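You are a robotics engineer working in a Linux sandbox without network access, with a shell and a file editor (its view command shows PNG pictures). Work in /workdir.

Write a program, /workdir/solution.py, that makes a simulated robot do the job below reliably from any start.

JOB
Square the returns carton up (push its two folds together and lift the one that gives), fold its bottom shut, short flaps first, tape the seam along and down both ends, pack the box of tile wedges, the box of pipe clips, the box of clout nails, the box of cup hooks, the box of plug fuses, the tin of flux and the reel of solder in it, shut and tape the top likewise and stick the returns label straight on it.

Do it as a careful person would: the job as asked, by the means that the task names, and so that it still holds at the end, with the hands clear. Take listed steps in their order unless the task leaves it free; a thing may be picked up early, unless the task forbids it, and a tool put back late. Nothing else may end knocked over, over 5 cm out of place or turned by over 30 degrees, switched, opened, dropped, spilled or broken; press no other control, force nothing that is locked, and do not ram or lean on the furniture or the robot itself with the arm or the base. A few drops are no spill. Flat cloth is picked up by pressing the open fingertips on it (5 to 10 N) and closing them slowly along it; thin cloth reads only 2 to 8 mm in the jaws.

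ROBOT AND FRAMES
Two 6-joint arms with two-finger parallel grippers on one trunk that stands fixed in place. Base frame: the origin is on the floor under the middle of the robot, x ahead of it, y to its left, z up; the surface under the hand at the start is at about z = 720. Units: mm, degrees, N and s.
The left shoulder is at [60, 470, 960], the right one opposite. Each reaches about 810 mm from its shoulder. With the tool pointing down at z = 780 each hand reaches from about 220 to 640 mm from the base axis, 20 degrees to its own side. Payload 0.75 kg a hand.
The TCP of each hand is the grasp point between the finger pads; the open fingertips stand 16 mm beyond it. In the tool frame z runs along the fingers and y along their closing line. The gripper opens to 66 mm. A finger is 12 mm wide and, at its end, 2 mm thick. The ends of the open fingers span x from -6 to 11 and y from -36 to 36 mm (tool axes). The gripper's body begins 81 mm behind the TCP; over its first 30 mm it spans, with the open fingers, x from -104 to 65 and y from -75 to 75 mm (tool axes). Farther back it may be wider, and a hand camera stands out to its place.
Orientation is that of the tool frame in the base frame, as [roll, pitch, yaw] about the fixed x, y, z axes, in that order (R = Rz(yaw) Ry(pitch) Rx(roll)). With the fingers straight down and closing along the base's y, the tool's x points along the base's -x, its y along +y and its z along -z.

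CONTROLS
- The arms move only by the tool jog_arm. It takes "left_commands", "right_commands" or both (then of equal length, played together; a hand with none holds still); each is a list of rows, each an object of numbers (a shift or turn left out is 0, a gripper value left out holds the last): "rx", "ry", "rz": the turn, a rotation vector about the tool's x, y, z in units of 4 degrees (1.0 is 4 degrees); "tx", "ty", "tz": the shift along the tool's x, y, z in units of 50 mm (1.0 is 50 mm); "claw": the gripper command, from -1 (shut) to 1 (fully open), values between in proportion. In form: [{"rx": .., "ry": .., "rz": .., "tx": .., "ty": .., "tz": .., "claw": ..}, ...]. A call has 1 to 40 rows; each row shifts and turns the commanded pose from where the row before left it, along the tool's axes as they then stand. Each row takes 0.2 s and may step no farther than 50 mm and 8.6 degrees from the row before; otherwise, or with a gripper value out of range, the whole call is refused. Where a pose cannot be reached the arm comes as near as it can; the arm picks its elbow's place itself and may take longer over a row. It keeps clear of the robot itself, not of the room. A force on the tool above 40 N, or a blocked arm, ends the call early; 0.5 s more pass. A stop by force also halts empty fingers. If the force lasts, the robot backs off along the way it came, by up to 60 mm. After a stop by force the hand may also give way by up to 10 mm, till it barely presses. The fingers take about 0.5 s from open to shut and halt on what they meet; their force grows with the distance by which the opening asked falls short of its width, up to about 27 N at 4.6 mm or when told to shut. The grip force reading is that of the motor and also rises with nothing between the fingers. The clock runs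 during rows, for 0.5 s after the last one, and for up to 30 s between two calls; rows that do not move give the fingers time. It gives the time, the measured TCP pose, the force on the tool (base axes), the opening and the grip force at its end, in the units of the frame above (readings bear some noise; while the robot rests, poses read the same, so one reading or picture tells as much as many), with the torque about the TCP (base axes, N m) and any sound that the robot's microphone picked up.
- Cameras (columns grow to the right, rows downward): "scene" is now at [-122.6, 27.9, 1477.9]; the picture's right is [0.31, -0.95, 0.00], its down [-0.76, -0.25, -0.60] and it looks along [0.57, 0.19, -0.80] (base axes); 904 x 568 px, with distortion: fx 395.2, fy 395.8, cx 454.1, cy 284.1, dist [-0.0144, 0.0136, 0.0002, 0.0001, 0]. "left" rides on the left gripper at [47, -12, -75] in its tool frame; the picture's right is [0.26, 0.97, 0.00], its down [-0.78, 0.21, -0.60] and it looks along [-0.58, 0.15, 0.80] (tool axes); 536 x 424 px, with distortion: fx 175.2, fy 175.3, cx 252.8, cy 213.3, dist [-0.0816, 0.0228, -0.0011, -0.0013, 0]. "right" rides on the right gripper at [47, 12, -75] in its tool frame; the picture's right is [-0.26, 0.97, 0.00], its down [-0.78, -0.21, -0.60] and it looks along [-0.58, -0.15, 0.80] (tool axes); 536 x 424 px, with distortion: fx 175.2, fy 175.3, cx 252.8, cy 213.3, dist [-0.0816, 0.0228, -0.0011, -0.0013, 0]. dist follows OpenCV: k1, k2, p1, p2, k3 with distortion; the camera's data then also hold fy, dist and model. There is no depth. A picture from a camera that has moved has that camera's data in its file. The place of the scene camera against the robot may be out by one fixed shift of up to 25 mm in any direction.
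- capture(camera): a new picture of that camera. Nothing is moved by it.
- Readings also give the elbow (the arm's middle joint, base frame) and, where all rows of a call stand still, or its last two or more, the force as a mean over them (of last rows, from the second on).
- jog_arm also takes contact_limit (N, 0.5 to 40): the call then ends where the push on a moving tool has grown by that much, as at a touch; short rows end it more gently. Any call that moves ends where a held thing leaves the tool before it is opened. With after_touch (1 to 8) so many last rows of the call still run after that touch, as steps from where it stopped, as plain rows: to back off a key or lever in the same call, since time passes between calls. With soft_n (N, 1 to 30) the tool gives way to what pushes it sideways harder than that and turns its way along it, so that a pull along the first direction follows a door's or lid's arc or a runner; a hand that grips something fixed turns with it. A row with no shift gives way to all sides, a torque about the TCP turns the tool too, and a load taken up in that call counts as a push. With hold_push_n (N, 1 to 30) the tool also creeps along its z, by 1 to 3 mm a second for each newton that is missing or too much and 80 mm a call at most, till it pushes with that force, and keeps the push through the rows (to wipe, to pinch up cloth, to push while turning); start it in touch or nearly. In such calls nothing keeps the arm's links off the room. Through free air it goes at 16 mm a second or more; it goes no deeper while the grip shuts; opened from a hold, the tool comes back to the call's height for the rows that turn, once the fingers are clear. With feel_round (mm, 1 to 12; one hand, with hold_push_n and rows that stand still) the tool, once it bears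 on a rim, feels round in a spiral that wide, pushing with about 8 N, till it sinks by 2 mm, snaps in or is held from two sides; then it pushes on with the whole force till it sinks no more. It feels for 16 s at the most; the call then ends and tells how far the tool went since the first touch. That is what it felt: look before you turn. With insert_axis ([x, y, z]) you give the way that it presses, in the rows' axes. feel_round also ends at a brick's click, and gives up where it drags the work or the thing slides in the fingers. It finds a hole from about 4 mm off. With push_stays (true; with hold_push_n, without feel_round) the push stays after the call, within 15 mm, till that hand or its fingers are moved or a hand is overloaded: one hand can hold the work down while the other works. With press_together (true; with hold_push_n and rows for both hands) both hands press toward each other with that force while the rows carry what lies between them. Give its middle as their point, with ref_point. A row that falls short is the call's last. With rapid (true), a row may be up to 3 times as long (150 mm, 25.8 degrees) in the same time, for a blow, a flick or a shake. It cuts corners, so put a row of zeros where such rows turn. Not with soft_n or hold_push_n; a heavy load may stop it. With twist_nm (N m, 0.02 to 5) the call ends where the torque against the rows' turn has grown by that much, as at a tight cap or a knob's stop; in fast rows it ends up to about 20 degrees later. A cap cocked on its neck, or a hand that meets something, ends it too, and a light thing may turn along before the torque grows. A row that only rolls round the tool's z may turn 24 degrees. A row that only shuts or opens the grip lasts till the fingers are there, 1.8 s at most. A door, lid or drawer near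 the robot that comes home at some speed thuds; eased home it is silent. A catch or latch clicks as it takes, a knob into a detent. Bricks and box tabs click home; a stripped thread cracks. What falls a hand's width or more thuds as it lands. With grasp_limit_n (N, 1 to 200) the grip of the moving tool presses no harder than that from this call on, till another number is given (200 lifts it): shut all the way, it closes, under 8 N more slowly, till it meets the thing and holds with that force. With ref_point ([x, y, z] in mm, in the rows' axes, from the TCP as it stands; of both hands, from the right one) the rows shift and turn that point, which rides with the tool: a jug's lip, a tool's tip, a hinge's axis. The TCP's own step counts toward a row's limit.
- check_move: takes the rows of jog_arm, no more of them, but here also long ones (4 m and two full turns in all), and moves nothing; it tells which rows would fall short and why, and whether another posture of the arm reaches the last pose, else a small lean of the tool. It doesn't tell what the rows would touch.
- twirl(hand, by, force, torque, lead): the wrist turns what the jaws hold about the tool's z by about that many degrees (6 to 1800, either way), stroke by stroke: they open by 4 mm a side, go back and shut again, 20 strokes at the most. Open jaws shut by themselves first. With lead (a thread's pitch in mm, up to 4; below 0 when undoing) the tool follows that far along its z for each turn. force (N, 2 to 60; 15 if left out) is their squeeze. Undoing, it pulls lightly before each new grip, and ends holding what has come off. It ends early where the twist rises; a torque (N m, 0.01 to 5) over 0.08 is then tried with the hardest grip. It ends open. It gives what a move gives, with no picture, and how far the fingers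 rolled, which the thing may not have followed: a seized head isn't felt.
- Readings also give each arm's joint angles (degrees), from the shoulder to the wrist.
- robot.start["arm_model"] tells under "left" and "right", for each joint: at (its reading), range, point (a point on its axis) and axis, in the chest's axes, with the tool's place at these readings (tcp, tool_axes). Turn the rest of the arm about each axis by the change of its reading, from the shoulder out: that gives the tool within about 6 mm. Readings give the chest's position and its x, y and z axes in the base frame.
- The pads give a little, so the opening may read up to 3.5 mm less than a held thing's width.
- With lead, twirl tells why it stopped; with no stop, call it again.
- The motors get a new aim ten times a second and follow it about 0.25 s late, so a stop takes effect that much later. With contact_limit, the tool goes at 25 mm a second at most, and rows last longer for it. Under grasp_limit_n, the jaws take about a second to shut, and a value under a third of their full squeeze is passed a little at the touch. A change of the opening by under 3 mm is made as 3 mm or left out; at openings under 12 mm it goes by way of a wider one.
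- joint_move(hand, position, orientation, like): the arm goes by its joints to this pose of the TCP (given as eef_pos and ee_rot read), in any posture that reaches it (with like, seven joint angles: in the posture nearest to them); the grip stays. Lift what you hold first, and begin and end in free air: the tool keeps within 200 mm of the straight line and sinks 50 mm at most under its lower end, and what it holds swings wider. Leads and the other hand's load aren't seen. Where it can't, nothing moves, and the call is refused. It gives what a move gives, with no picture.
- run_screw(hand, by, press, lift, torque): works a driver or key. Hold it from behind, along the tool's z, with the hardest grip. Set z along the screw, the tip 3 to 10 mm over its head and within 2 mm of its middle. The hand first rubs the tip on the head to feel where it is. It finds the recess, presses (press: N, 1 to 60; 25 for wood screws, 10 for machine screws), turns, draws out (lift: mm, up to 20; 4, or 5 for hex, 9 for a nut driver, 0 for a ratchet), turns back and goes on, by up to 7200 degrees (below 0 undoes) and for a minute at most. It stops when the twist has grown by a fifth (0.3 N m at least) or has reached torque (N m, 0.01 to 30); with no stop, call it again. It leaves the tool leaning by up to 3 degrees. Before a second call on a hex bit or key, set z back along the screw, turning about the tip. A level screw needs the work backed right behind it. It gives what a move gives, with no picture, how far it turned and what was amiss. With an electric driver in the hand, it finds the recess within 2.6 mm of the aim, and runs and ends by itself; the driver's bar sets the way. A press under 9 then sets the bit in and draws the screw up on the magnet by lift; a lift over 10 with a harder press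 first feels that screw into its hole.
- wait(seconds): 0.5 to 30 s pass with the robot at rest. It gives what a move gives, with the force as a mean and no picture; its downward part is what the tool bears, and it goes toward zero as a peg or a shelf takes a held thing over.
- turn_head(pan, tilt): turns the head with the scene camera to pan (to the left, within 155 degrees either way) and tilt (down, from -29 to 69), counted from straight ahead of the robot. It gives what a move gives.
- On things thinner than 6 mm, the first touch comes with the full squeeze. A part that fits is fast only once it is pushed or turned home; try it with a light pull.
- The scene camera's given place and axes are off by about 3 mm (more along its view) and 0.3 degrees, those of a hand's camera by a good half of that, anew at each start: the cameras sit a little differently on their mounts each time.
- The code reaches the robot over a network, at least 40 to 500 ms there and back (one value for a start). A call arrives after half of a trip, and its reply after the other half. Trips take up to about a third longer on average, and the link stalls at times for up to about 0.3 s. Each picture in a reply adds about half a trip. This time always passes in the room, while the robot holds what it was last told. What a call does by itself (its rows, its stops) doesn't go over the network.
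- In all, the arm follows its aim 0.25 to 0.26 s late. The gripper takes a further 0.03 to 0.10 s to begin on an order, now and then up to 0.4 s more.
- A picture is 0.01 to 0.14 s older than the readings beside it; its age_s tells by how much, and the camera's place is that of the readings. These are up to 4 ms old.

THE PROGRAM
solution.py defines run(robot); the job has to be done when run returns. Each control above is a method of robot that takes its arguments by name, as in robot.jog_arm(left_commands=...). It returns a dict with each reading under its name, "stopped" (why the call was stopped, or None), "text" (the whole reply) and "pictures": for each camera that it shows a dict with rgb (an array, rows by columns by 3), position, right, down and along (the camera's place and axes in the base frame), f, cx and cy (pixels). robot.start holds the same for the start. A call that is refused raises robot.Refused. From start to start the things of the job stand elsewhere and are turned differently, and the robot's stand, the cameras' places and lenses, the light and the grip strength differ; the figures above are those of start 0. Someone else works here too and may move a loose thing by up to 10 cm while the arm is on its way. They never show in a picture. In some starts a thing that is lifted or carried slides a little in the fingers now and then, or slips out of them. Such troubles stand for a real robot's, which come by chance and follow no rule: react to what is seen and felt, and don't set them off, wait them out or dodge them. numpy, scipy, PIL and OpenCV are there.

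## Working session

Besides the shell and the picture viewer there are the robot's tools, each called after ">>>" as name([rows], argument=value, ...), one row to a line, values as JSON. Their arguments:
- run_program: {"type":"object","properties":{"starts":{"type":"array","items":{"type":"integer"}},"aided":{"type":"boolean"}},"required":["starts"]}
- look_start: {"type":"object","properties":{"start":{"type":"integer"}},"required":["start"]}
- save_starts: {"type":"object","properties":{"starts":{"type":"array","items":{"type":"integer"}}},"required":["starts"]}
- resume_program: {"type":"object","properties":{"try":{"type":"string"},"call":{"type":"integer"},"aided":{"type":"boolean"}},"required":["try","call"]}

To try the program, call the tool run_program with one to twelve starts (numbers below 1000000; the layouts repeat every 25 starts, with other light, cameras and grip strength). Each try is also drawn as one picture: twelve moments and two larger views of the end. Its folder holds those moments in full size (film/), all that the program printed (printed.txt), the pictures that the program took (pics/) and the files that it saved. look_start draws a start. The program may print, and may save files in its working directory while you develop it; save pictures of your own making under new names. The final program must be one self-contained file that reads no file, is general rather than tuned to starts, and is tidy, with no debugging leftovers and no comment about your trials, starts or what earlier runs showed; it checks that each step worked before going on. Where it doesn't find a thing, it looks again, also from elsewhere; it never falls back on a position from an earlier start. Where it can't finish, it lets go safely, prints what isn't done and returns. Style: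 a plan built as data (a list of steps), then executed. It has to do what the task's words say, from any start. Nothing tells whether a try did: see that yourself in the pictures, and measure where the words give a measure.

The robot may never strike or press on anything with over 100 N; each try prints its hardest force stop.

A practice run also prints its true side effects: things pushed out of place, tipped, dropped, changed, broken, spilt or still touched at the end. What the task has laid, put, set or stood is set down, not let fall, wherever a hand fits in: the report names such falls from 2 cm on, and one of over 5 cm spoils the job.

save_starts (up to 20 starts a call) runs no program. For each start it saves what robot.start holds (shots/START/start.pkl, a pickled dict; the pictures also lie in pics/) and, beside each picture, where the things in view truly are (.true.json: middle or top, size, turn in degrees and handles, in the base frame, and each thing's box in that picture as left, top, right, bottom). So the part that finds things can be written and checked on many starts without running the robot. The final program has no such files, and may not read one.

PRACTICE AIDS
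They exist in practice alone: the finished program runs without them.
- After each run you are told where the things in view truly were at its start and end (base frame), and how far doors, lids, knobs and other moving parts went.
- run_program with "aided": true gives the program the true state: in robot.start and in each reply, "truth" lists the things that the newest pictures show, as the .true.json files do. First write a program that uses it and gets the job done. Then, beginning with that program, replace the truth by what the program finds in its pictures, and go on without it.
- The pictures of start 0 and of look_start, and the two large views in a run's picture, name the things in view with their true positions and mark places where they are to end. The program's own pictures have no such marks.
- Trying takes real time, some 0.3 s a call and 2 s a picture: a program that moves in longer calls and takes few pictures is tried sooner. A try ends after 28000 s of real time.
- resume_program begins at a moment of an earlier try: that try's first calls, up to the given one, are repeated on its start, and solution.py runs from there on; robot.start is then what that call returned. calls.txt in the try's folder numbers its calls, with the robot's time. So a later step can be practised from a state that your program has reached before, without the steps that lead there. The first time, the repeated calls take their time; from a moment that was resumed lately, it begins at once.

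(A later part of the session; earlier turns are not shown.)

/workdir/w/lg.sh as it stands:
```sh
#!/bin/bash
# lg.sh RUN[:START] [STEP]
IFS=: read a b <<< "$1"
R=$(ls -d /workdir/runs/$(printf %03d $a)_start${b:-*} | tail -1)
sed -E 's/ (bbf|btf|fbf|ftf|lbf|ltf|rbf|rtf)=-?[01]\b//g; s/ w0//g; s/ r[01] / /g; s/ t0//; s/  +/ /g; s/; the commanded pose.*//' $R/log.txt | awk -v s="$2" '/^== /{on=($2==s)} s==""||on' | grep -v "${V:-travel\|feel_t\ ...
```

```bash
cd /workdir; W=170 w/lg.sh 107:166 2 | tail -22;  W=170 w/lg.sh 107:166 3 | head -40; cat src/j_tube.py
```

```text
== 2 lay the flat carton where it can open n=101 t=287 cpu=55
 [102s] C 484,-13,722 y-103
 carton 488,-14,-12 -> 488,-13,-12 0 q0.91
 [103s] C 484,-13,722 y-103
 carton 488,-13,-12 -> 488,-14,-12 0 q0.91
== 3 square the carton up n=103 t=287 cpu=56
 [104s] C 484,-13,722 y-103
 tube 489,-11,-13 0
 [105s] C 484,-13,722 y-103
 carton 489,-11,-13 -> 488,-14,-12 0 q0.91
 [106s] C 484,-13,722 y-103
 carton 488,-14,-12 -> 488,-13,-12 0 q0.91
110 square L 495,125,740 e 2,-3,1 F -2,2,1 R 403,-274,750 e -2,1,-1 F 0,-1,2 w66
 felt left [ 1. 0.9 -4.6]
 felt right [-1. -0.9 -4.4]
116 crack L 445,59,742 e -46,-60,6 r6 F -5,11,13 R 395,-236,759 e -12,30,5 r4 F -5,-9,1 w66
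117 crack L 446,60,743 e -45,-59,7 r6 F -3,1,1 R 401,-213,841 e -10,31,7 r3 F 0,-1,-3 w66
118 crack L 483,101,741 e -8,-18,4 F -2,-2,6 R 403,-275,756 e -2,-2,-3 F -2,-1,2 w66
119 square L 494,126,763 e 1,-1,0 F 1,-1,0 R 430,-94,893 e -10,3,-11 r2 F -4,-3,0 w66
120 square L 519,245,915 e 0,0,2 F 1,0,-2
!! square the carton up: the right hand has lost the fold
 [129s] C 490,19,722 y-107
 tube 494,18,-17 0
 [130s] C 490,19,722 y-107
 carton 494,18,-17 -> 494,18,-17 0 q0.91
 [131s] C 490,19,722 y-107
 carton 494,18,-17 -> 494,18,-17 0 q0.91
134 square L 510,156,740 e -1,-2,1 F -5,2,3 R 389,-237,749 e -1,-1,-2 F 0,-1,2 w66
 felt left [ 1. 0.9 -0.8]
 felt right [-1. -0.9 -4. ]
143 crack L 462,82,747 e -46,-68,11 r7 F -2,2,1 R 385,-198,761 e -7,29,7 r3 F -1,-2,1 w66
144 crack L 463,81,746 e -45,-68,10 r7 F -2,2,1 R 392,-177,844 e -8,30,10 r4 F 0,-1,-2 w66
145 crack L 505,132,745 e -3,-18,9 r2 F 1,-4,6 R 390,-235,757 e -1,-1,-1 F -3,-2,2 w66
146 square L 509,160,761 e -1,2,-2 F -4,1,2 R 432,-59,891 e -7,2,-13 F -4,-4,0 w66
147 square L 546,275,915 e 0,2,2 F 1,1,-2
!! square the carton up: the right hand has lost the fold
 [156s] C 514,62,722 y-115
 tube 517,62,-24 0
 [157s] C 514,62,722 y-115
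 carton 517,62,-24 -> 517,62,-24 0 q0.91
 hand sees box of pipe clips q0.56 466,290,89 -> 467,290,89 err 2,-1,0
161 pick_up L 466,290,750 e -1,0,0 F 0,0,2 w64
163 pick_up L 465,290,795 e -2,0,0 F 0,0,-4 w46
164 pick_up L 467,289,842 e 0,-1,2 F 0,0,-2 w46
166 convey L 483,294,750 e -1,0,0 F 0,0,1 w46


# ---------------------------------------------------------------- squaring the carton and standing it up

VEE, FLAT, OVERBENT, NEARER = 20, 8, 133, -25
PINCH = vec(-107, 0, 87)
UNDER_SLAB = block(WORLD, (-300, -700, TABLE), (175, 700, 830))


def stop_station(pose, blocks, angle, force=0, gap=0, up=0):
    """The shut left fingertips as a stop at the left fold, and later low on the wall that rises from it."""
    c, s = cos_sin(angle)
    rise, tilt = np.interp(angle, (40, 50, 92), (-3, 16, 28)), np.interp(angle, (12, 40, 50, 92), (28, 7, 7, 46))
    point = vec(NEARER, 122 - max(rise, 0) * c + 4 * s, np.interp(angle, (8, 15), (2, 1)) if angle <= 40 else 4 + rise * s)
    pitches, rolls = family((-10, 0, 10, 20), (0, 180)).T
    R = np.array([pose.R @ rot_x(-tilt) @ rot_y(-pitch) @ DOWN @ rot_z(roll) for pitch, roll in zip(pitches, rolls)])
    push = pose.R @ vec(0, -force, np.interp(angle, (8, 15, 30, 40, 50, 60, 80), (0, -3, -3, 0, 2, -1, 0)) * (force > 0))
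    return Station(tips_at(pose @ (point + (0, gap, up)), R), SHUT, push, blocks, (), np.abs(pitches) / 30)


def outer_finger(pose, blocks, angle, y, z, push):
    """The open right jaws, leaning over the carton, with the outer finger's tip at a place beside the right fold."""
    pitches = np.arange(-10, 31, 5)
    R = np.array([pose.R @ rot_x(VEE) @ rot_y(-pitch) @ DOWN for pitch in pitches])
    return Station(tips_at(pose @ (NEARER, y, z) + OPEN / 2 * R[..., 1], R), OPEN, pose.R @ push, blocks, (),
                   np.abs(pitches - min(angle, 90) / 6) / 25)


def poke_station(pose, blocks, angle, force=0, gap=0, up=0):
    """The outer finger's tip on the edge of the right fold, level with its crease, where a push opens it best."""
    c, s = cos_sin(angle)
    return outer_finger(pose, blocks, 0, -120 - 170 * c - 2 * s - gap, 2 + 170 * s + up, force * Y)


def vee_station(pose, blocks, angle, force=0, down=0, gap=0, up=0):
    """The jaws astride the right fold: the outer finger behind it, the other's tip on top."""
    c, s = cos_sin(angle)
    lap = OPEN * cos_sin(VEE)[1]
    y = -120 - 170 * c - 3.5 * s + lap * min(c / s, math.tan(math.radians(VEE + 5))) * min(1, angle / 15)
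    return outer_finger(pose, blocks, angle, y - gap, 11 + 170 * s - lap + up, vec(0, force, -down))


def squaring_paths(bench, tube, blocks):
    """Both hands push the folds together and the right one lifts its fold. It then goes on alone, well past square.

    A flat carton is first opened a little by the fingertips and let down again, so that its creases have given."""
    stop, poke, vee = (partial(station, tube.pose, blocks) for station in (stop_station, poke_station, vee_station))
    start = np.clip(tube.angle, FLAT, 92)
    squeeze = min(20, 6400 / ((tube.pose @ (NEARER, -290, 0))[0] - SHOULDER['right'][0]))
    if start > FLAT:
        pairs = [(stop(start, 0, gap, up), vee(start, 0, 0, gap, up)) for gap, up in ((10, 60), (9, 12), (9, 4))]
    else:
        pairs = [(stop(2, 0, gap, up), poke(2, 0, gap, up - 6)) for gap, up in ((10, 60), (9, 12), (9, 3))]
        pairs += [(stop(2, force, gap), poke(angle, force, gap)) for angle, force, gap in
                  ((2, 0, 9), (2, 0, 0), (2, squeeze, 0), (8, squeeze, 0), (18, squeeze, 0), (30, squeeze, 0),
                   (20, 6, 0), (FLAT, 4, 0), (FLAT, 0, 0))]
        pairs += [(stop(2), poke(FLAT, 0, 12)), (stop(2), vee(FLAT, 0, 0, 14))]
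    pairs.append((stop(start), vee(start)))
    for angle in [a for a in (12, 15, 20, 25, 30, 35, 40, 45, 50, 55, 60, 70, 80, 86) if a > start] + [92]:
        force, down = np.interp(angle, (12, 20, 30, 40, 60), (10, 16, 15, 7, 4)), np.interp(angle, (50, 80, 92), (1, 3, 8))
        pairs.append((stop(angle, force * (angle < 85)), vee(angle, force, down)))
    pairs += [(stop(92, 0, gap, up), pairs[-1][1]) for gap, up in ((25, 30), (70, 90), (120, 150))]
    left, right = map(list, zip(*pairs))
    right += [vee(angle, 2, 7) for angle in (100, 110, 120, 127, OVERBENT)]
    right += [vee(angle, 1, 4) for angle in (127, 120, 110, 100, 90)]
    right += [vee(90, 0, 0, gap, up) for gap, up in ((0, 5), (40, 25), (80, 60))]
    return bench.plan_both(left, right, turn=11)


def feel_table(bench, path):
    """Lowers a hand till it sinks no more, and corrects the arm's height and its path by where that is."""
    arm = bench.arms[path.side]
    for _ in range(7):
        height = arm.pose.p[2]
        bench.move(**{path.side: arm.goal.shifted(-2.5 * Z)})
        if arm.force[2] > 12 or arm.pose.p[2] > height - 0.7 and arm.pose.p[2] > arm.goal.p[2] + 2:
            break
    half = arm.width / 2 + 2
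    error = np.clip((arm.pose @ family((-6, 11), (-half, half), (TIP,)))[:, 2].min() - TABLE, -6, 6)
    arm.base[2] -= error
    path.knots[:] = moved(path.side, path.knots, error * Z)


def crack(bench, paths):
    """Opens the flat carton a little and lets it down. Where it gives, the hands come nearer to each other."""
    def span():
        return bench.carton.pose.R[:, 1] @ (bench.left.pose.p - bench.right.pose.p)

    for path in paths:
        feel_table(bench, path)
    bench.tread(paths, 2, 6, 4)
    flat = span()
    bench.tread(paths, 6, 9, 4)
    gave = span() < flat - 15
    bench.tread(paths, 9, 14, 7)
    if not gave:
        raise Trouble('the folds have not given')


def sight_tube(bench):
    """Finds the lying carton's pose and angle. Once it has opened, it takes a picture from its side to tell them apart."""
    tube, views = bench.carton, [bench.look()]
    while True:
        seen = max((fit(tube_parts, views, tube.pose.shifted(y * Y), (angle,), size=130)
                    for angle, y in family((2, 35, 65, 92), (0, -40, 40))), key=lambda f: (abs(f.shape[0]) < OVERBENT, f.weight))
        tube.pose, tube.angle = seen.pose, abs(seen.shape[0])
        if tube.angle <= FLAT or len(views) > 1:
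            return
        views.append(bench.peek('left', tube.pose @ (0, 150, 60), tube.pose.R[:, 1]))


def square(bench):
    sight_tube(bench)
    if bench.carton.angle <= FLAT:
        lay_out(bench)
    bench.review()
    left, right = paths = with_room(bench, lambda blocks: squaring_paths(bench, bench.carton, blocks))
    bench.reach_for(*paths)
    bench.tread(paths, 1, 3, 8)
    if bench.carton.angle <= FLAT:
        crack(bench, paths)
    bench.tread(paths, 14 if bench.carton.angle <= FLAT else 3, len(left.knots) - 3, 8, 3)
    if bench.left.pose.p[2] < bench.left.goal.p[2] - 8:
        bench.move(8, left=bench.left.pose.shifted(bench.carton.pose.R @ (0, 25, 0)))
    bench.tread([left], -3, None, 14)
    if bench.right.pose.p[2] < bench.right.goal.p[2] - 4 and bench.right.force[2] < 3:
        raise Trouble('the right hand has lost the fold')
    bench.tread([right], len(left.knots), -8, 10)
    bench.call('wait', seconds=10)
    bench.tread([right], -8, None, 10)
    bench.carton.angle = 92


def check_square(bench):
    sight_tube(bench)
    if abs(bench.carton.angle - 90) > 7:
        raise Trouble('the carton is not square')


def standing_path(bench, tube, blocks):
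    """The right hand pinches the top wall's near flap, turns that end up and sets the carton on its site.

    Returns that path and the room that the carton takes on it."""
    shear = -85 * cos_sin(tube.angle)[0]
    site = work_sites(bench)[0].shifted(-9 * X)
    start, turn = tube.pose @ (0, shear, 0), wrap(yaw_of(site) - 270 - yaw_of(tube.pose))
    drawn = max(start[0], 375), start[1]
    ways = family((340, 370, 400), (-200, -160, -120), (0.3, 0.45, 0.6), (0, 18))
    ways[:, 0] += site.p[0] - 380
    pinch = tips_at(np.tile(PINCH + shear * Y, (len(ways), 1)),
                    np.array([rot_z(skew) @ frame(rot_y(3.4) @ X, x=-Y) for skew in ways[:, 3]]))

    def hanging(f, lift):
        pitch = np.interp(f, (0, 0.55), (11.6, 90))
        c, s = cos_sin(pitch)
        return stack([Pose(vec(*(np.interp(f, (0, 0.1, 0.55, 1), at) for at in zip(start, drawn, (x, y), site.p)),
                               TABLE + HALF_TUBE * s + 88 * c + lift),
                           tube.pose.R @ rot_z(np.interp(f, (first, 1), (0, turn))) @ rot_y(pitch)) for x, y, first, _ in ways])

    cartons = [hanging(f, np.interp(f, (0, 0.1, 0.45, 0.6), (3, 10, 15, 28))) for f in np.linspace(0, 1, 15)]
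    outline = family(np.linspace(-1, 1, 8), np.linspace(-1, 1, 8), (-1, 1)) * (HALF_TUBE, HALF_LENGTH, 88)
    swept = np.array([c.p[:, None] + outline @ c.R.swapaxes(1, 2) for c in cartons[1:]]).swapaxes(0, 1).reshape(len(ways), -1, 3)
    gap = gap_to_blocks(Balls(swept, np.full(swept.shape[1], 4.0)), [*blocks, SLAB])
    cost = np.where(gap > 0, 2 * np.maximum(0, 1 - gap / 20) + ways[:, 3] / 20, np.inf)
    lying = Pose(np.tile(start + 88 * Z, (len(ways), 1)), np.tile(tube.pose.R, (len(ways), 1, 1)))
    reach = [lying @ tips_at(pinch.ahead(TIP).p + d, rot_y(11.6) @ pinch.R) for d in ((-62, 0, 40), (-58, 0, 8), (0, 0, -2))]
    stations = [Station(poses, OPEN, NO_PUSH, blocks, (), cost) for poses in reach]
    stations += [Station(poses @ pinch, SHUT, NO_PUSH, blocks) for poses in cartons + [hanging(1, 12)]]
    stations += [Station(hanging(1, 0) @ pinch, SHUT, -2 * Z, blocks), Station(hanging(1, 70) @ pinch, 30, NO_PUSH, blocks)]
    path = bench.plan('right', stations)
    low = swept[path.picks[0]][swept[path.picks[0], :, 2] < TABLE + 50]
    return path, Balls(low * (1, 1, 0) + (TABLE + 18) * Z, np.full(len(low), 22.0))


def stand(bench):
    if isinstance(bench.carton, Carton):
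        return keep_site(bench, 0)
    bench.review()
    make_room(bench, standing_path(bench, bench.carton, bench.fixtures())[1])
    path, _ = standing_path(bench, bench.carton, bench.things())
    bench.reach_for(path)
    bench.tread([path], 1, 3, 10)
    bench.grip(right=SHUT)
    bench.tread([path], 3, -3, 14, 4)
    bench.tread([path], -3, -1, 6)
    bench.grip(right=30)
    bench.carton = Carton(work_sites(bench)[0], BOTTOM_UP)
    bench.tread([path], -1, None, 15)


def opening_room(bench, pose, spare):
    """The room that the carton and the hands need to square it at a pose and stand it up; None if that cannot be done."""
    fixtures, hulls = bench.fixtures(), [Tube(pose, angle).hull() for angle in (2, OVERBENT)]
    room = joined(*(ground(hull, 4 + spare) for hull in hulls))
    if gap_to_blocks(room, fixtures + [UNDER_SLAB]) < 0:
        return None
    try:
        paths = squaring_paths(bench, Tube(pose, 2), fixtures)
        if min(path.room for path in paths) < spare / 2:
            return None
        path, swept = standing_path(bench, Tube(pose, 92), fixtures)
    except OutOfReach:
        return None
    if max(p.cost for p in (*paths, path)) > 2.2 - spare / 20:
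        return None
    flat, leaning = ground(hulls[0], 10), ground(block(pose, (-HALF_TUBE, 0, 0), (HALF_TUBE, 160, 0)), 10)
    return joined(flat, leaning, swept, room_of(bench, *paths, path))


def opening_place(bench):
    """The nearest pose at which the flat carton can be opened, and the room that it takes on its way and there."""
    now = bench.carton.pose
    room = opening_room(bench, now, 0)
    if room:
        return now, room
    yaw = yaw_of(now)
    moves = family(range(-60, 121, 15), range(-90, 121, 15), (0, -yaw / 2, -yaw))
    for x, y, turn in sorted(moves, key=lambda move: norm(move * (1, 1, 2))):
        pose = Pose(now.p + (x, y, 0), rot_z(yaw + turn))
        lane = joined(*(ground(Tube(now.toward(pose, f), 2).hull(), 4) for f in (0.35, 0.7)))
        room = gap_to_blocks(lane, bench.fixtures()) > 0 and opening_room(bench, pose, 12)
        if room:
            return pose, joined(room, lane)
    raise Trouble('there is no room to open the carton')


def clear_table(bench):
    """Moves the wares away that lie where the carton is to be worked on, or that no hand could take from beside it."""
    bench.review()
    bottom, packing, _ = work_sites(bench)
    bodies = [ground(Carton(bottom.toward(packing, f), UPRIGHT).body(), 25) for f in (0, 0.5, 1)]
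    gun = [ground(box, 45) for box in bench.gun.blocks()]
    bench.reserved = joined(*bodies, *gun)
    blocks = bench.fixtures() + [block(packing, (-134, -99, 0), (134, 99, UPRIGHT + FLAP))]

    def can_take(ware, blocks):
        return any(bench.rate(side, table_stations(side, ware, ware.pose, blocks)).min() < 3 for side in SIDES)

    shut_in = [ware for ware in bench.loose() if not can_take(ware, blocks) and can_take(ware, bench.fixtures())]
    make_room(bench, joined(opening_place(bench)[1], *bodies), shut_in)


def check_cleared(bench):
    bench.review()
    if any(lies_in(ground(Carton(site, UPRIGHT).body(), 5), ware) for site in work_sites(bench)[:2] for ware in bench.loose()):
        raise Trouble('a ware still lies where the carton is to stand')


def lay_out(bench):
    """Draws the flat carton, with both hands pressed on it, to where it can be opened."""
    bench.review()
    pose, room = opening_place(bench)
    now = bench.carton.pose
    if pose is now:
        return
    make_room(bench, room)
    now = bench.carton.pose
    leans = family(range(-20, 31, 10), range(-30, 31, 10), (0, 90, 180, 270))
    R = np.array([rot_y(-pitch) @ rot_x(tilt) @ DOWN @ rot_z(roll) for pitch, tilt, roll in leans])

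    def stations(spot, blocks):
        pull = 3 * unit(pose @ spot - now @ spot)
        way = [(0, 50, NO_PUSH), (0, 12, NO_PUSH), (0, 2, -6 * Z), *((f, 2, pull - 6 * Z) for f in (0.1, 0.4, 0.7, 1)),
               (1, 12, NO_PUSH), (1, 50, NO_PUSH)]
        return [Station(tips_at(now.toward(pose, f) @ spot + up * Z, R), SHUT, push, blocks, (),
                        np.abs(leans[:, :2]).sum(1) / 60) for f, up, push in way]

    paths = with_room(bench, lambda blocks: bench.plan_both(stations(vec(-10, 70, 8), blocks), stations(vec(-10, -210, 11), blocks)))
    bench.reach_for(*paths)
    bench.tread(paths, 1, None, 7)
    bench.carton.pose = pose


def check_laid_out(bench):
    bench.review()
    if not opening_room(bench, bench.carton.pose, 0):
        raise Trouble('the flat carton does not lie where it can be opened')
```

```bash
cd /workdir; V=zzz W=170 w/lg.sh 107:166 3 | grep -v "^ \[\|carton\|travel\|back_out\|pick_up\|convey\|hand sees\|grip" | head -90; grep -h "felt\|crack" runs/107_start16[238]/log.txt runs/104_start141/log.txt | cut -c1-150
```

```text
 tube 489,-11,-13 0
110 square L 495,125,740 e 2,-3,1 F -2,2,1 R 403,-274,750 e -2,1,-1 F 0,-1,2 w66
111 feel_table L 496,124,741 e 3,-4,4 F 0,0,1
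 felt left [ 1. 0.9 -4.6]
112 feel_table R 403,-274,748 e -2,1,-1 F 0,-1,2 w66
113 feel_table R 403,-274,746 e -2,1,0 F 0,-1,2 w66
114 feel_table R 403,-274,744 e -2,1,0 F 0,0,2 w66
115 feel_table R 403,-274,743 e -1,0,2 F -6,-4,16 w66
 felt right [-1. -0.9 -4.4]
116 crack L 445,59,742 e -46,-60,6 r6 F -5,11,13 R 395,-236,759 e -12,30,5 r4 F -5,-9,1 w66
117 crack L 446,60,743 e -45,-59,7 r6 F -3,1,1 R 401,-213,841 e -10,31,7 r3 F 0,-1,-3 w66
118 crack L 483,101,741 e -8,-18,4 F -2,-2,6 R 403,-275,756 e -2,-2,-3 F -2,-1,2 w66
119 square L 494,126,763 e 1,-1,0 F 1,-1,0 R 430,-94,893 e -10,3,-11 r2 F -4,-3,0 w66
120 square L 519,245,915 e 0,0,2 F 1,0,-2
 tube 494,18,-17 0
134 square L 510,156,740 e -1,-2,1 F -5,2,3 R 389,-237,749 e -1,-1,-2 F 0,-1,2 w66
135 feel_table L 510,156,737 e -1,-2,0 F -5,1,2
136 feel_table L 511,156,735 e 0,-2,1 F -6,2,1
137 feel_table L 511,156,733 e 1,-2,1 F -4,2,2
138 feel_table L 511,156,732 e 1,-2,3 F -7,4,6
139 feel_table L 511,157,731 e 1,-2,4 F -5,5,7
140 feel_table L 511,156,731 e 1,-2,7 F -11,7,14
 felt left [ 1. 0.9 -0.8]
141 feel_table R 389,-237,747 e -2,-1,-2 F -2,-1,4 w66
142 feel_table R 389,-237,746 e -1,-1,0 F -6,-6,12 w66
 felt right [-1. -0.9 -4. ]
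143 crack L 462,82,747 e -46,-68,11 r7 F -2,2,1 R 385,-198,761 e -7,29,7 r3 F -1,-2,1 w66
144 crack L 463,81,746 e -45,-68,10 r7 F -2,2,1 R 392,-177,844 e -8,30,10 r4 F 0,-1,-2 w66
145 crack L 505,132,745 e -3,-18,9 r2 F 1,-4,6 R 390,-235,757 e -1,-1,-1 F -3,-2,2 w66
146 square L 509,160,761 e -1,2,-2 F -4,1,2 R 432,-59,891 e -7,2,-13 F -4,-4,0 w66
147 square L 546,275,915 e 0,2,2 F 1,1,-2
 tube 517,62,-24 0
188 lay_out L 517,131,796 e -2,-1,2 F 1,-1,-3 R 465,-142,796 e 1,-1,-1 F 1,1,-2
195 square L 517,202,741 e 1,-3,2 F -2,1,1 R 438,-198,752 e 2,2,0 F -1,-1,1 w66
196 feel_table L 518,202,740 e 1,-3,3 F -2,1,2
197 feel_table L 518,202,737 e 1,-3,3 F -3,2,2
198 feel_table L 518,202,735 e 1,-3,4 F -6,3,5
199 feel_table L 518,202,735 e 1,-3,6 F -9,5,11
200 feel_table L 518,203,735 e 1,-2,8 F -10,6,14
 felt left [ 1. 0.9 -0.5]
201 feel_table R 438,-198,749 e 1,2,0 F 0,-1,3 w66
202 feel_table R 438,-198,748 e 1,1,2 F -5,-4,9 w66
203 feel_table R 438,-199,748 e 2,1,4 F -8,-7,16 w66
 felt right [-1. -0.9 -5. ]
204 crack L 484,139,746 e -31,-57,10 r6 F -2,2,1 R 425,-157,761 e -13,33,7 r3 F -1,-1,1 w66
205 crack L 485,139,746 e -30,-57,10 r6 F -2,0,1 R 427,-134,844 e -15,35,10 r4 F -1,0,-3 w66
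206 crack L 512,179,745 e -3,-17,9 F -2,-4,5 R 437,-199,757 e -1,-1,-1 F -4,-1,2 w66
207 square L 516,205,765 e -1,0,2 F 0,0,1 R 458,-16,890 e -10,5,-14 r2 F -4,-5,-1 w66
208 square L 540,323,916 e 0,0,3 F 1,0,-3
 tube 516,82,-16 0
236 lay_out L 510,138,796 e -1,-1,2 F 2,-1,-3 R 432,-129,796 e -2,2,-1 F -1,0,-3
243 square L 512,204,741 e -1,-3,2 F -4,1,2 R 404,-187,753 e 1,2,2 F -1,0,2 w66
244 feel_table L 512,203,739 e -1,-4,2 F -4,2,1
245 feel_table L 511,203,736 e -2,-4,2 F -2,2,3
246 feel_table L 512,204,735 e -2,-3,4 F -7,3,6
247 feel_table L 512,203,735 e -1,-4,6 F -10,5,12
 felt left [ 1. 0.9 -0.6]
248 feel_table R 403,-188,750 e 1,2,1 F -1,-1,2 w66
249 feel_table R 403,-188,748 e 1,2,1 F -1,-1,2 w66
250 feel_table R 403,-188,746 e 0,2,3 F -3,-4,9 w66
251 feel_table R 403,-188,747 e 1,2,5 F -8,-6,17 w66
 felt right [-1. -0.9 -4.4]
252 crack L 474,134,746 e -37,-65,9 r6 F -1,1,0 R 395,-150,763 e -10,31,8 r3 F -1,-2,1 w66
253 crack L 475,134,746 e -36,-64,10 r6 F -1,1,0 R 399,-127,846 e -12,33,12 r4 F 0,-1,-3 w66
254 crack L 506,181,745 e -5,-17,9 F -1,-2,5 R 403,-188,758 e 0,0,0 F -2,-3,2 w66
255 square L 513,206,764 e -1,-1,1 F -2,0,2 R 440,-11,891 e -7,3,-13 F -3,-6,0 w66
256 square L 546,324,916 e 1,1,3 F 1,0,-2
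 tube 514,96,-21 1
297 lay_out L 499,150,796 e -2,-1,2 F 1,-1,-3 R 451,-124,797 e -1,0,0 F 2,2,-2
304 square L 488,216,740 e -2,-4,1 F -2,1,2 R 433,-186,752 e 1,3,1 F -1,-1,2 w66
305 feel_table L 488,216,738 e -1,-4,2 F -3,1,2
306 feel_table L 488,216,735 e -2,-4,1 F -3,1,2
307 feel_table L 488,215,735 e -2,-4,3 F -6,4,7
 felt left [ 1. 0.9 -0.6]
308 feel_table R 434,-186,750 e 1,3,2 F 0,0,2 w66
309 feel_table R 433,-186,748 e 0,3,2 F -1,-2,3 w66
310 feel_table R 433,-187,748 e 1,2,4 F -6,-5,11 w66
 felt right [-1. -0.9 -5.2]
311 crack L 491,205,743 e 3,-5,7 F -1,16,9 R 435,-180,756 e 1,0,2 F -5,-18,2 w66
312 crack L 463,159,745 e -26,-51,9 r5 F 0,2,4 R 419,-122,843 e -19,37,9 r4 F -1,-1,-2 w66
313 crack L 484,193,744 e -4,-17,7 F -3,-2,6 R 431,-189,759 e -2,-2,0 F -3,-2,2 w66
314 square L 489,217,763 e -1,-2,0 F 0,0,2 R 443,-4,891 e -11,5,-13 r2 F -5,-6,1 w66
315 square L 506,337,914 e 0,-1,1 F 0,0,-3
!! FAILED at 3
   felt left [-0.2 -0.3 -0.5]
   felt right [0.2 0.2 0.2]
132 crack L 405,174,737 e 1,-2,1 r1 F 0,21,1 w0 R 382,-216,756 e 0,2,1 r1 F -3,-21,2 w66
133 crack L 406,174,737 e 1,-2,0 r1 F 0,19,1 w0 R 385,-191,840 e 2,5,7 r1 F -1,-16,5 w66
134 crack L 406,175,736 e 2,-1,0 r0 F 1,0,1 w0 R 379,-226,756 e -2,-2,-2 r0 F -3,-1,2 w66
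   felt left [-0.   1.9  0.1]
   felt right [ 0.  -1.9  0.3]
95 crack L 431,35,736 e -1,0,0 r0 F 2,21,0 w0 R 331,-344,756 e 1,1,2 r1 F -6,-18,0 w66
96 crack L 432,35,736 e 0,-1,0 r0 F 2,20,-1 w0 R 340,-321,839 e 4,3,6 r1 F -5,-16,4 w66
97 crack L 432,36,736 e 0,0,0 r0 F -1,0,1 w0 R 326,-352,759 e -3,0,0 r1 F -1,-2,2 w66
   felt left [ 1.5 -1.5 -1.9]
   felt right [-1.5  1.5 -2. ]
94 crack L 477,163,738 e 0,-3,2 r1 F -2,21,3 w0 R 411,-223,757 e 1,0,2 r0 F -4,-19,1 w66
95 crack L 478,163,738 e 1,-3,2 r1 F -1,21,3 w0 R 417,-199,842 e 4,3,8 r1 F -4,-17,6 w66
96 crack L 479,162,738 e 2,-3,2 r0 F 3,1,3 w0 R 407,-232,758 e -1,-2,-1 r1 F -2,-1,2 w66
   felt left [0.9 1.9 0.3]
   felt right [-0.9 -1.9 -4.5]
99 crack L 493,118,735 e 1,-1,-1 r0 F 0,22,1 w0 R 408,-266,756 e 0,-1,2 r0 F -8,-20,1 w66
100 crack L 493,118,735 e 1,-2,-1 r0 F 2,21,2 w0 R 415,-242,841 e 3,2,8 r1 F -6,-16,6 w66
101 crack L 494,119,735 e 2,-1,-1 r0 F -2,1,4 w0 R 405,-274,758 e -1,-2,-1 r1 F -2,-1,2 w66
```

```bash
cd /workdir; V=zzz W=190 w/lg.sh 107:160 14 | head -60; echo; V=zzz W=170 w/lg.sh 107:162 1 | grep -B14 -A22 "not got to its place"
```

```text
== 14 pack the reel of solder n=316 t=932 cpu=83
 [317s] C 362,60,772 y-19 t90
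 carton 338,-25,161 -> 338,-25,161 q0.83
318 travel R 546,-309,836 e 0,0,1 F -4,-1,0 w66
 [319r]
 hand sees reel of solder q0.96 546,-309,127 -> 549,-309,128 err -2,-2,0
320 pick_up R 549,-309,744 e -1,-1,-1 F -1,0,2 w66
321 grip R 549,-309,743 e 0,0,-2 F -1,0,1
!! pack the reel of solder: the grip has missed the reel of solder
322 back_out R 546,-310,834 e 0,-1,-1 F 6,3,-1
323 travel R 311,-467,1052 e 0,0,-1 F 3,0,0
 [324s] C 362,60,772 y-19 t90
 carton 338,-25,161 -> 338,-25,161 q0.83
 leads reel of solder 1 []
325 travel R 492,-386,848 e 0,0,-1 F -4,-1,0
326 grip R 494,-385,847 e 2,1,-1 F -2,0,1 w66
 [327r]
328 travel R 312,-468,1052 e 1,0,-1 F 3,0,2 w66
 leads reel of solder 2 ['636,-383,-179 q0.10 m0.49 p0.06 s1.00']
329 travel R 539,-383,846 e 1,0,0 F -5,-1,0 w66
 [330r]
331 travel R 311,-467,1052 e 1,1,-1 F 2,0,0 w66
332 travel L 312,326,868 e -1,0,0 F -2,1,1 w60
333 grip L 312,326,868 e -1,-1,0 F -1,0,1 w66
 [334l]
335 travel L 315,464,1051 e -4,-1,-4 F 0,0,0 w66
336 travel L 231,209,851 e -2,-1,-1 F -1,0,1 w66
 [337l]
338 travel L 318,463,1058 e 0,-2,3 F 0,0,-2 w66
339 travel L 431,347,846 e -2,0,0 F -3,0,0 w66
 [340l]
341 travel L 316,465,1055 e -2,0,0 F 3,0,0 w66
342 travel L 536,187,804 e -4,-2,-2 F -5,4,0 w66
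 [343l]
344 travel L 317,464,1056 e -1,-1,2 F 3,-1,1 w66
345 travel R 479,-228,851 e 0,0,-1 F -4,-1,1 w66
 [346r]
347 travel R 312,-467,1053 e 1,0,0 F 3,0,2 w66
348 travel R 355,-283,863 e 1,0,-1 F -4,-1,1 w66
 [349r]
350 travel R 311,-467,1052 e 0,0,-1 F 3,0,1 w66
 leads reel of solder 9 ['176,378,57 q0.11 m0.52 p0.07 s0.98']
 TROUBLE an arm fell short at row 11 (row 11: the arm would meet the robot's body; short by 5.0 mm and 2.0 degrees)
351 travel L 204,460,861 e 0,0,0 F 1,0,1 w66 SHORT row 11short by 5.0 mm and 2.0 degrees)
!! pack the reel of solder: an arm fell short at row 11 (row 11: the arm would meet the robot's body; short by 5.0 mm and 2.0 degrees)
 TROUBLE an arm fell short at row 1 (row 1: the arm would meet the robot's body; short by 5.0 mm and 2.0 degrees)
352 back_out L 203,461,860 e 0,0,0 F 0,0,1 w66 SHORT row 1 short by 5.0 mm and 2.0 degrees)
353 back_out L 315,462,1059 e -3,-3,4 F 1,0,-2 w66
 [355s] C 362,60,772 y-19 t90
 carton 338,-25,161 -> 337,-24,161 q0.83
 leads reel of solder 1 []
356 travel R 541,-405,847 e 1,0,-1 F -5,-2,0 w66
 [357r]
358 travel R 312,-467,1051 e 1,1,-2 F 2,-1,1 w66
 leads reel of solder 2 []
359 travel L 315,328,868 e 2,1,0 F -1,0,0 w66
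 [360l]
361 travel L 319,464,1055 e 1,0,0 F 2,0,0 w66
362 travel L 230,238,822 e 0,1,0 F 0,0,2 w66
 [363l]

== 1 clear the working room n=61 t=181 cpu=47
 [62s] C 422,46,722 y-93
 carton 422,46,-3 -> 422,45,-3 0 q0.92
63 travel L 548,225,837 e -2,0,-3 F -2,1,0 w66
64 grip L 550,224,837 e 0,-1,-2 F -1,1,2 w66
 [65l]
 hand sees box of pipe clips q0.57 553,225,168 -> 552,225,168 err -2,-1,0
66 pick_up L 548,226,749 e -1,1,-1 F 0,0,2 w66
67 grip L 547,226,748 e -2,1,-2 F 0,1,6 w46
68 pick_up L 547,226,794 e -2,1,-1 F 1,1,-3 w46
69 pick_up L 548,225,838 e -1,0,-1 F 1,0,-4 w46
70 travel L 654,381,840 e 0,2,1 F -6,2,-1 w46
71 convey L 659,380,770 e 6,1,20 r2 F -10,2,19 w46
!! clear the working room: the box of pipe clips has not got to its place
72 back_out L 654,380,841 e 1,1,1 F 3,0,-3 w46
73 travel L 576,224,829 e -2,-1,-1 F 7,-3,-2 w46
74 put_back L 559,226,768 e 9,1,18 r2 F -5,3,22 w46
75 put_back L 559,226,767 e 10,1,17 r2 F -4,2,23 w46
76 grip L 560,226,768 e 10,1,18 r2 F 2,-1,0 w66 SHORT row 1 short by 0.0 mm and 3.0 degrees)
77 put_back L 541,230,829 e -5,4,-1 r3 F 2,-1,-2 w66
78 travel L 293,473,1033 e -16,6,-19 r3 F 3,0,1 w66
 [79s] C 422,46,722 y-93
 carton 422,45,-3 -> 422,46,-3 0 q0.92
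80 travel L 557,229,840 e -8,3,0 r3 F -4,2,1 w66
81 grip L 558,228,840 e -7,3,0 r4 F -3,2,2 w66
 [82l]
 hand sees box of pipe clips q0.57 567,225,168 -> 566,225,167 err -2,-1,-1
83 pick_up L 558,229,746 e -5,4,-4 r3 F -3,2,2 w66
84 grip L 560,228,746 e -4,3,-4 r3 F -4,2,3 w46
85 pick_up L 561,228,796 e -2,3,1 r3 F 5,-2,-3 w46
86 pick_up L 557,228,841 e -7,3,1 r3 F 2,0,-3 w46
87 travel L 649,384,842 e -5,5,2 r3 Q-1,-4,8,1,-7,-1 F -7,1,0 w46
88 convey L 650,383,748 e -3,4,-1 r3 F -5,2,2 w46
89 grip L 650,382,748 e -3,4,-1 r3 F -4,1,1 w56
90 convey L 647,382,840 e -7,4,0 r3 Q-1,-4,9,1,-7,-1 F 1,0,-2 w56
91 travel L 294,474,1033 e -15,6,-19 r4 F 2,0,0 w56
```

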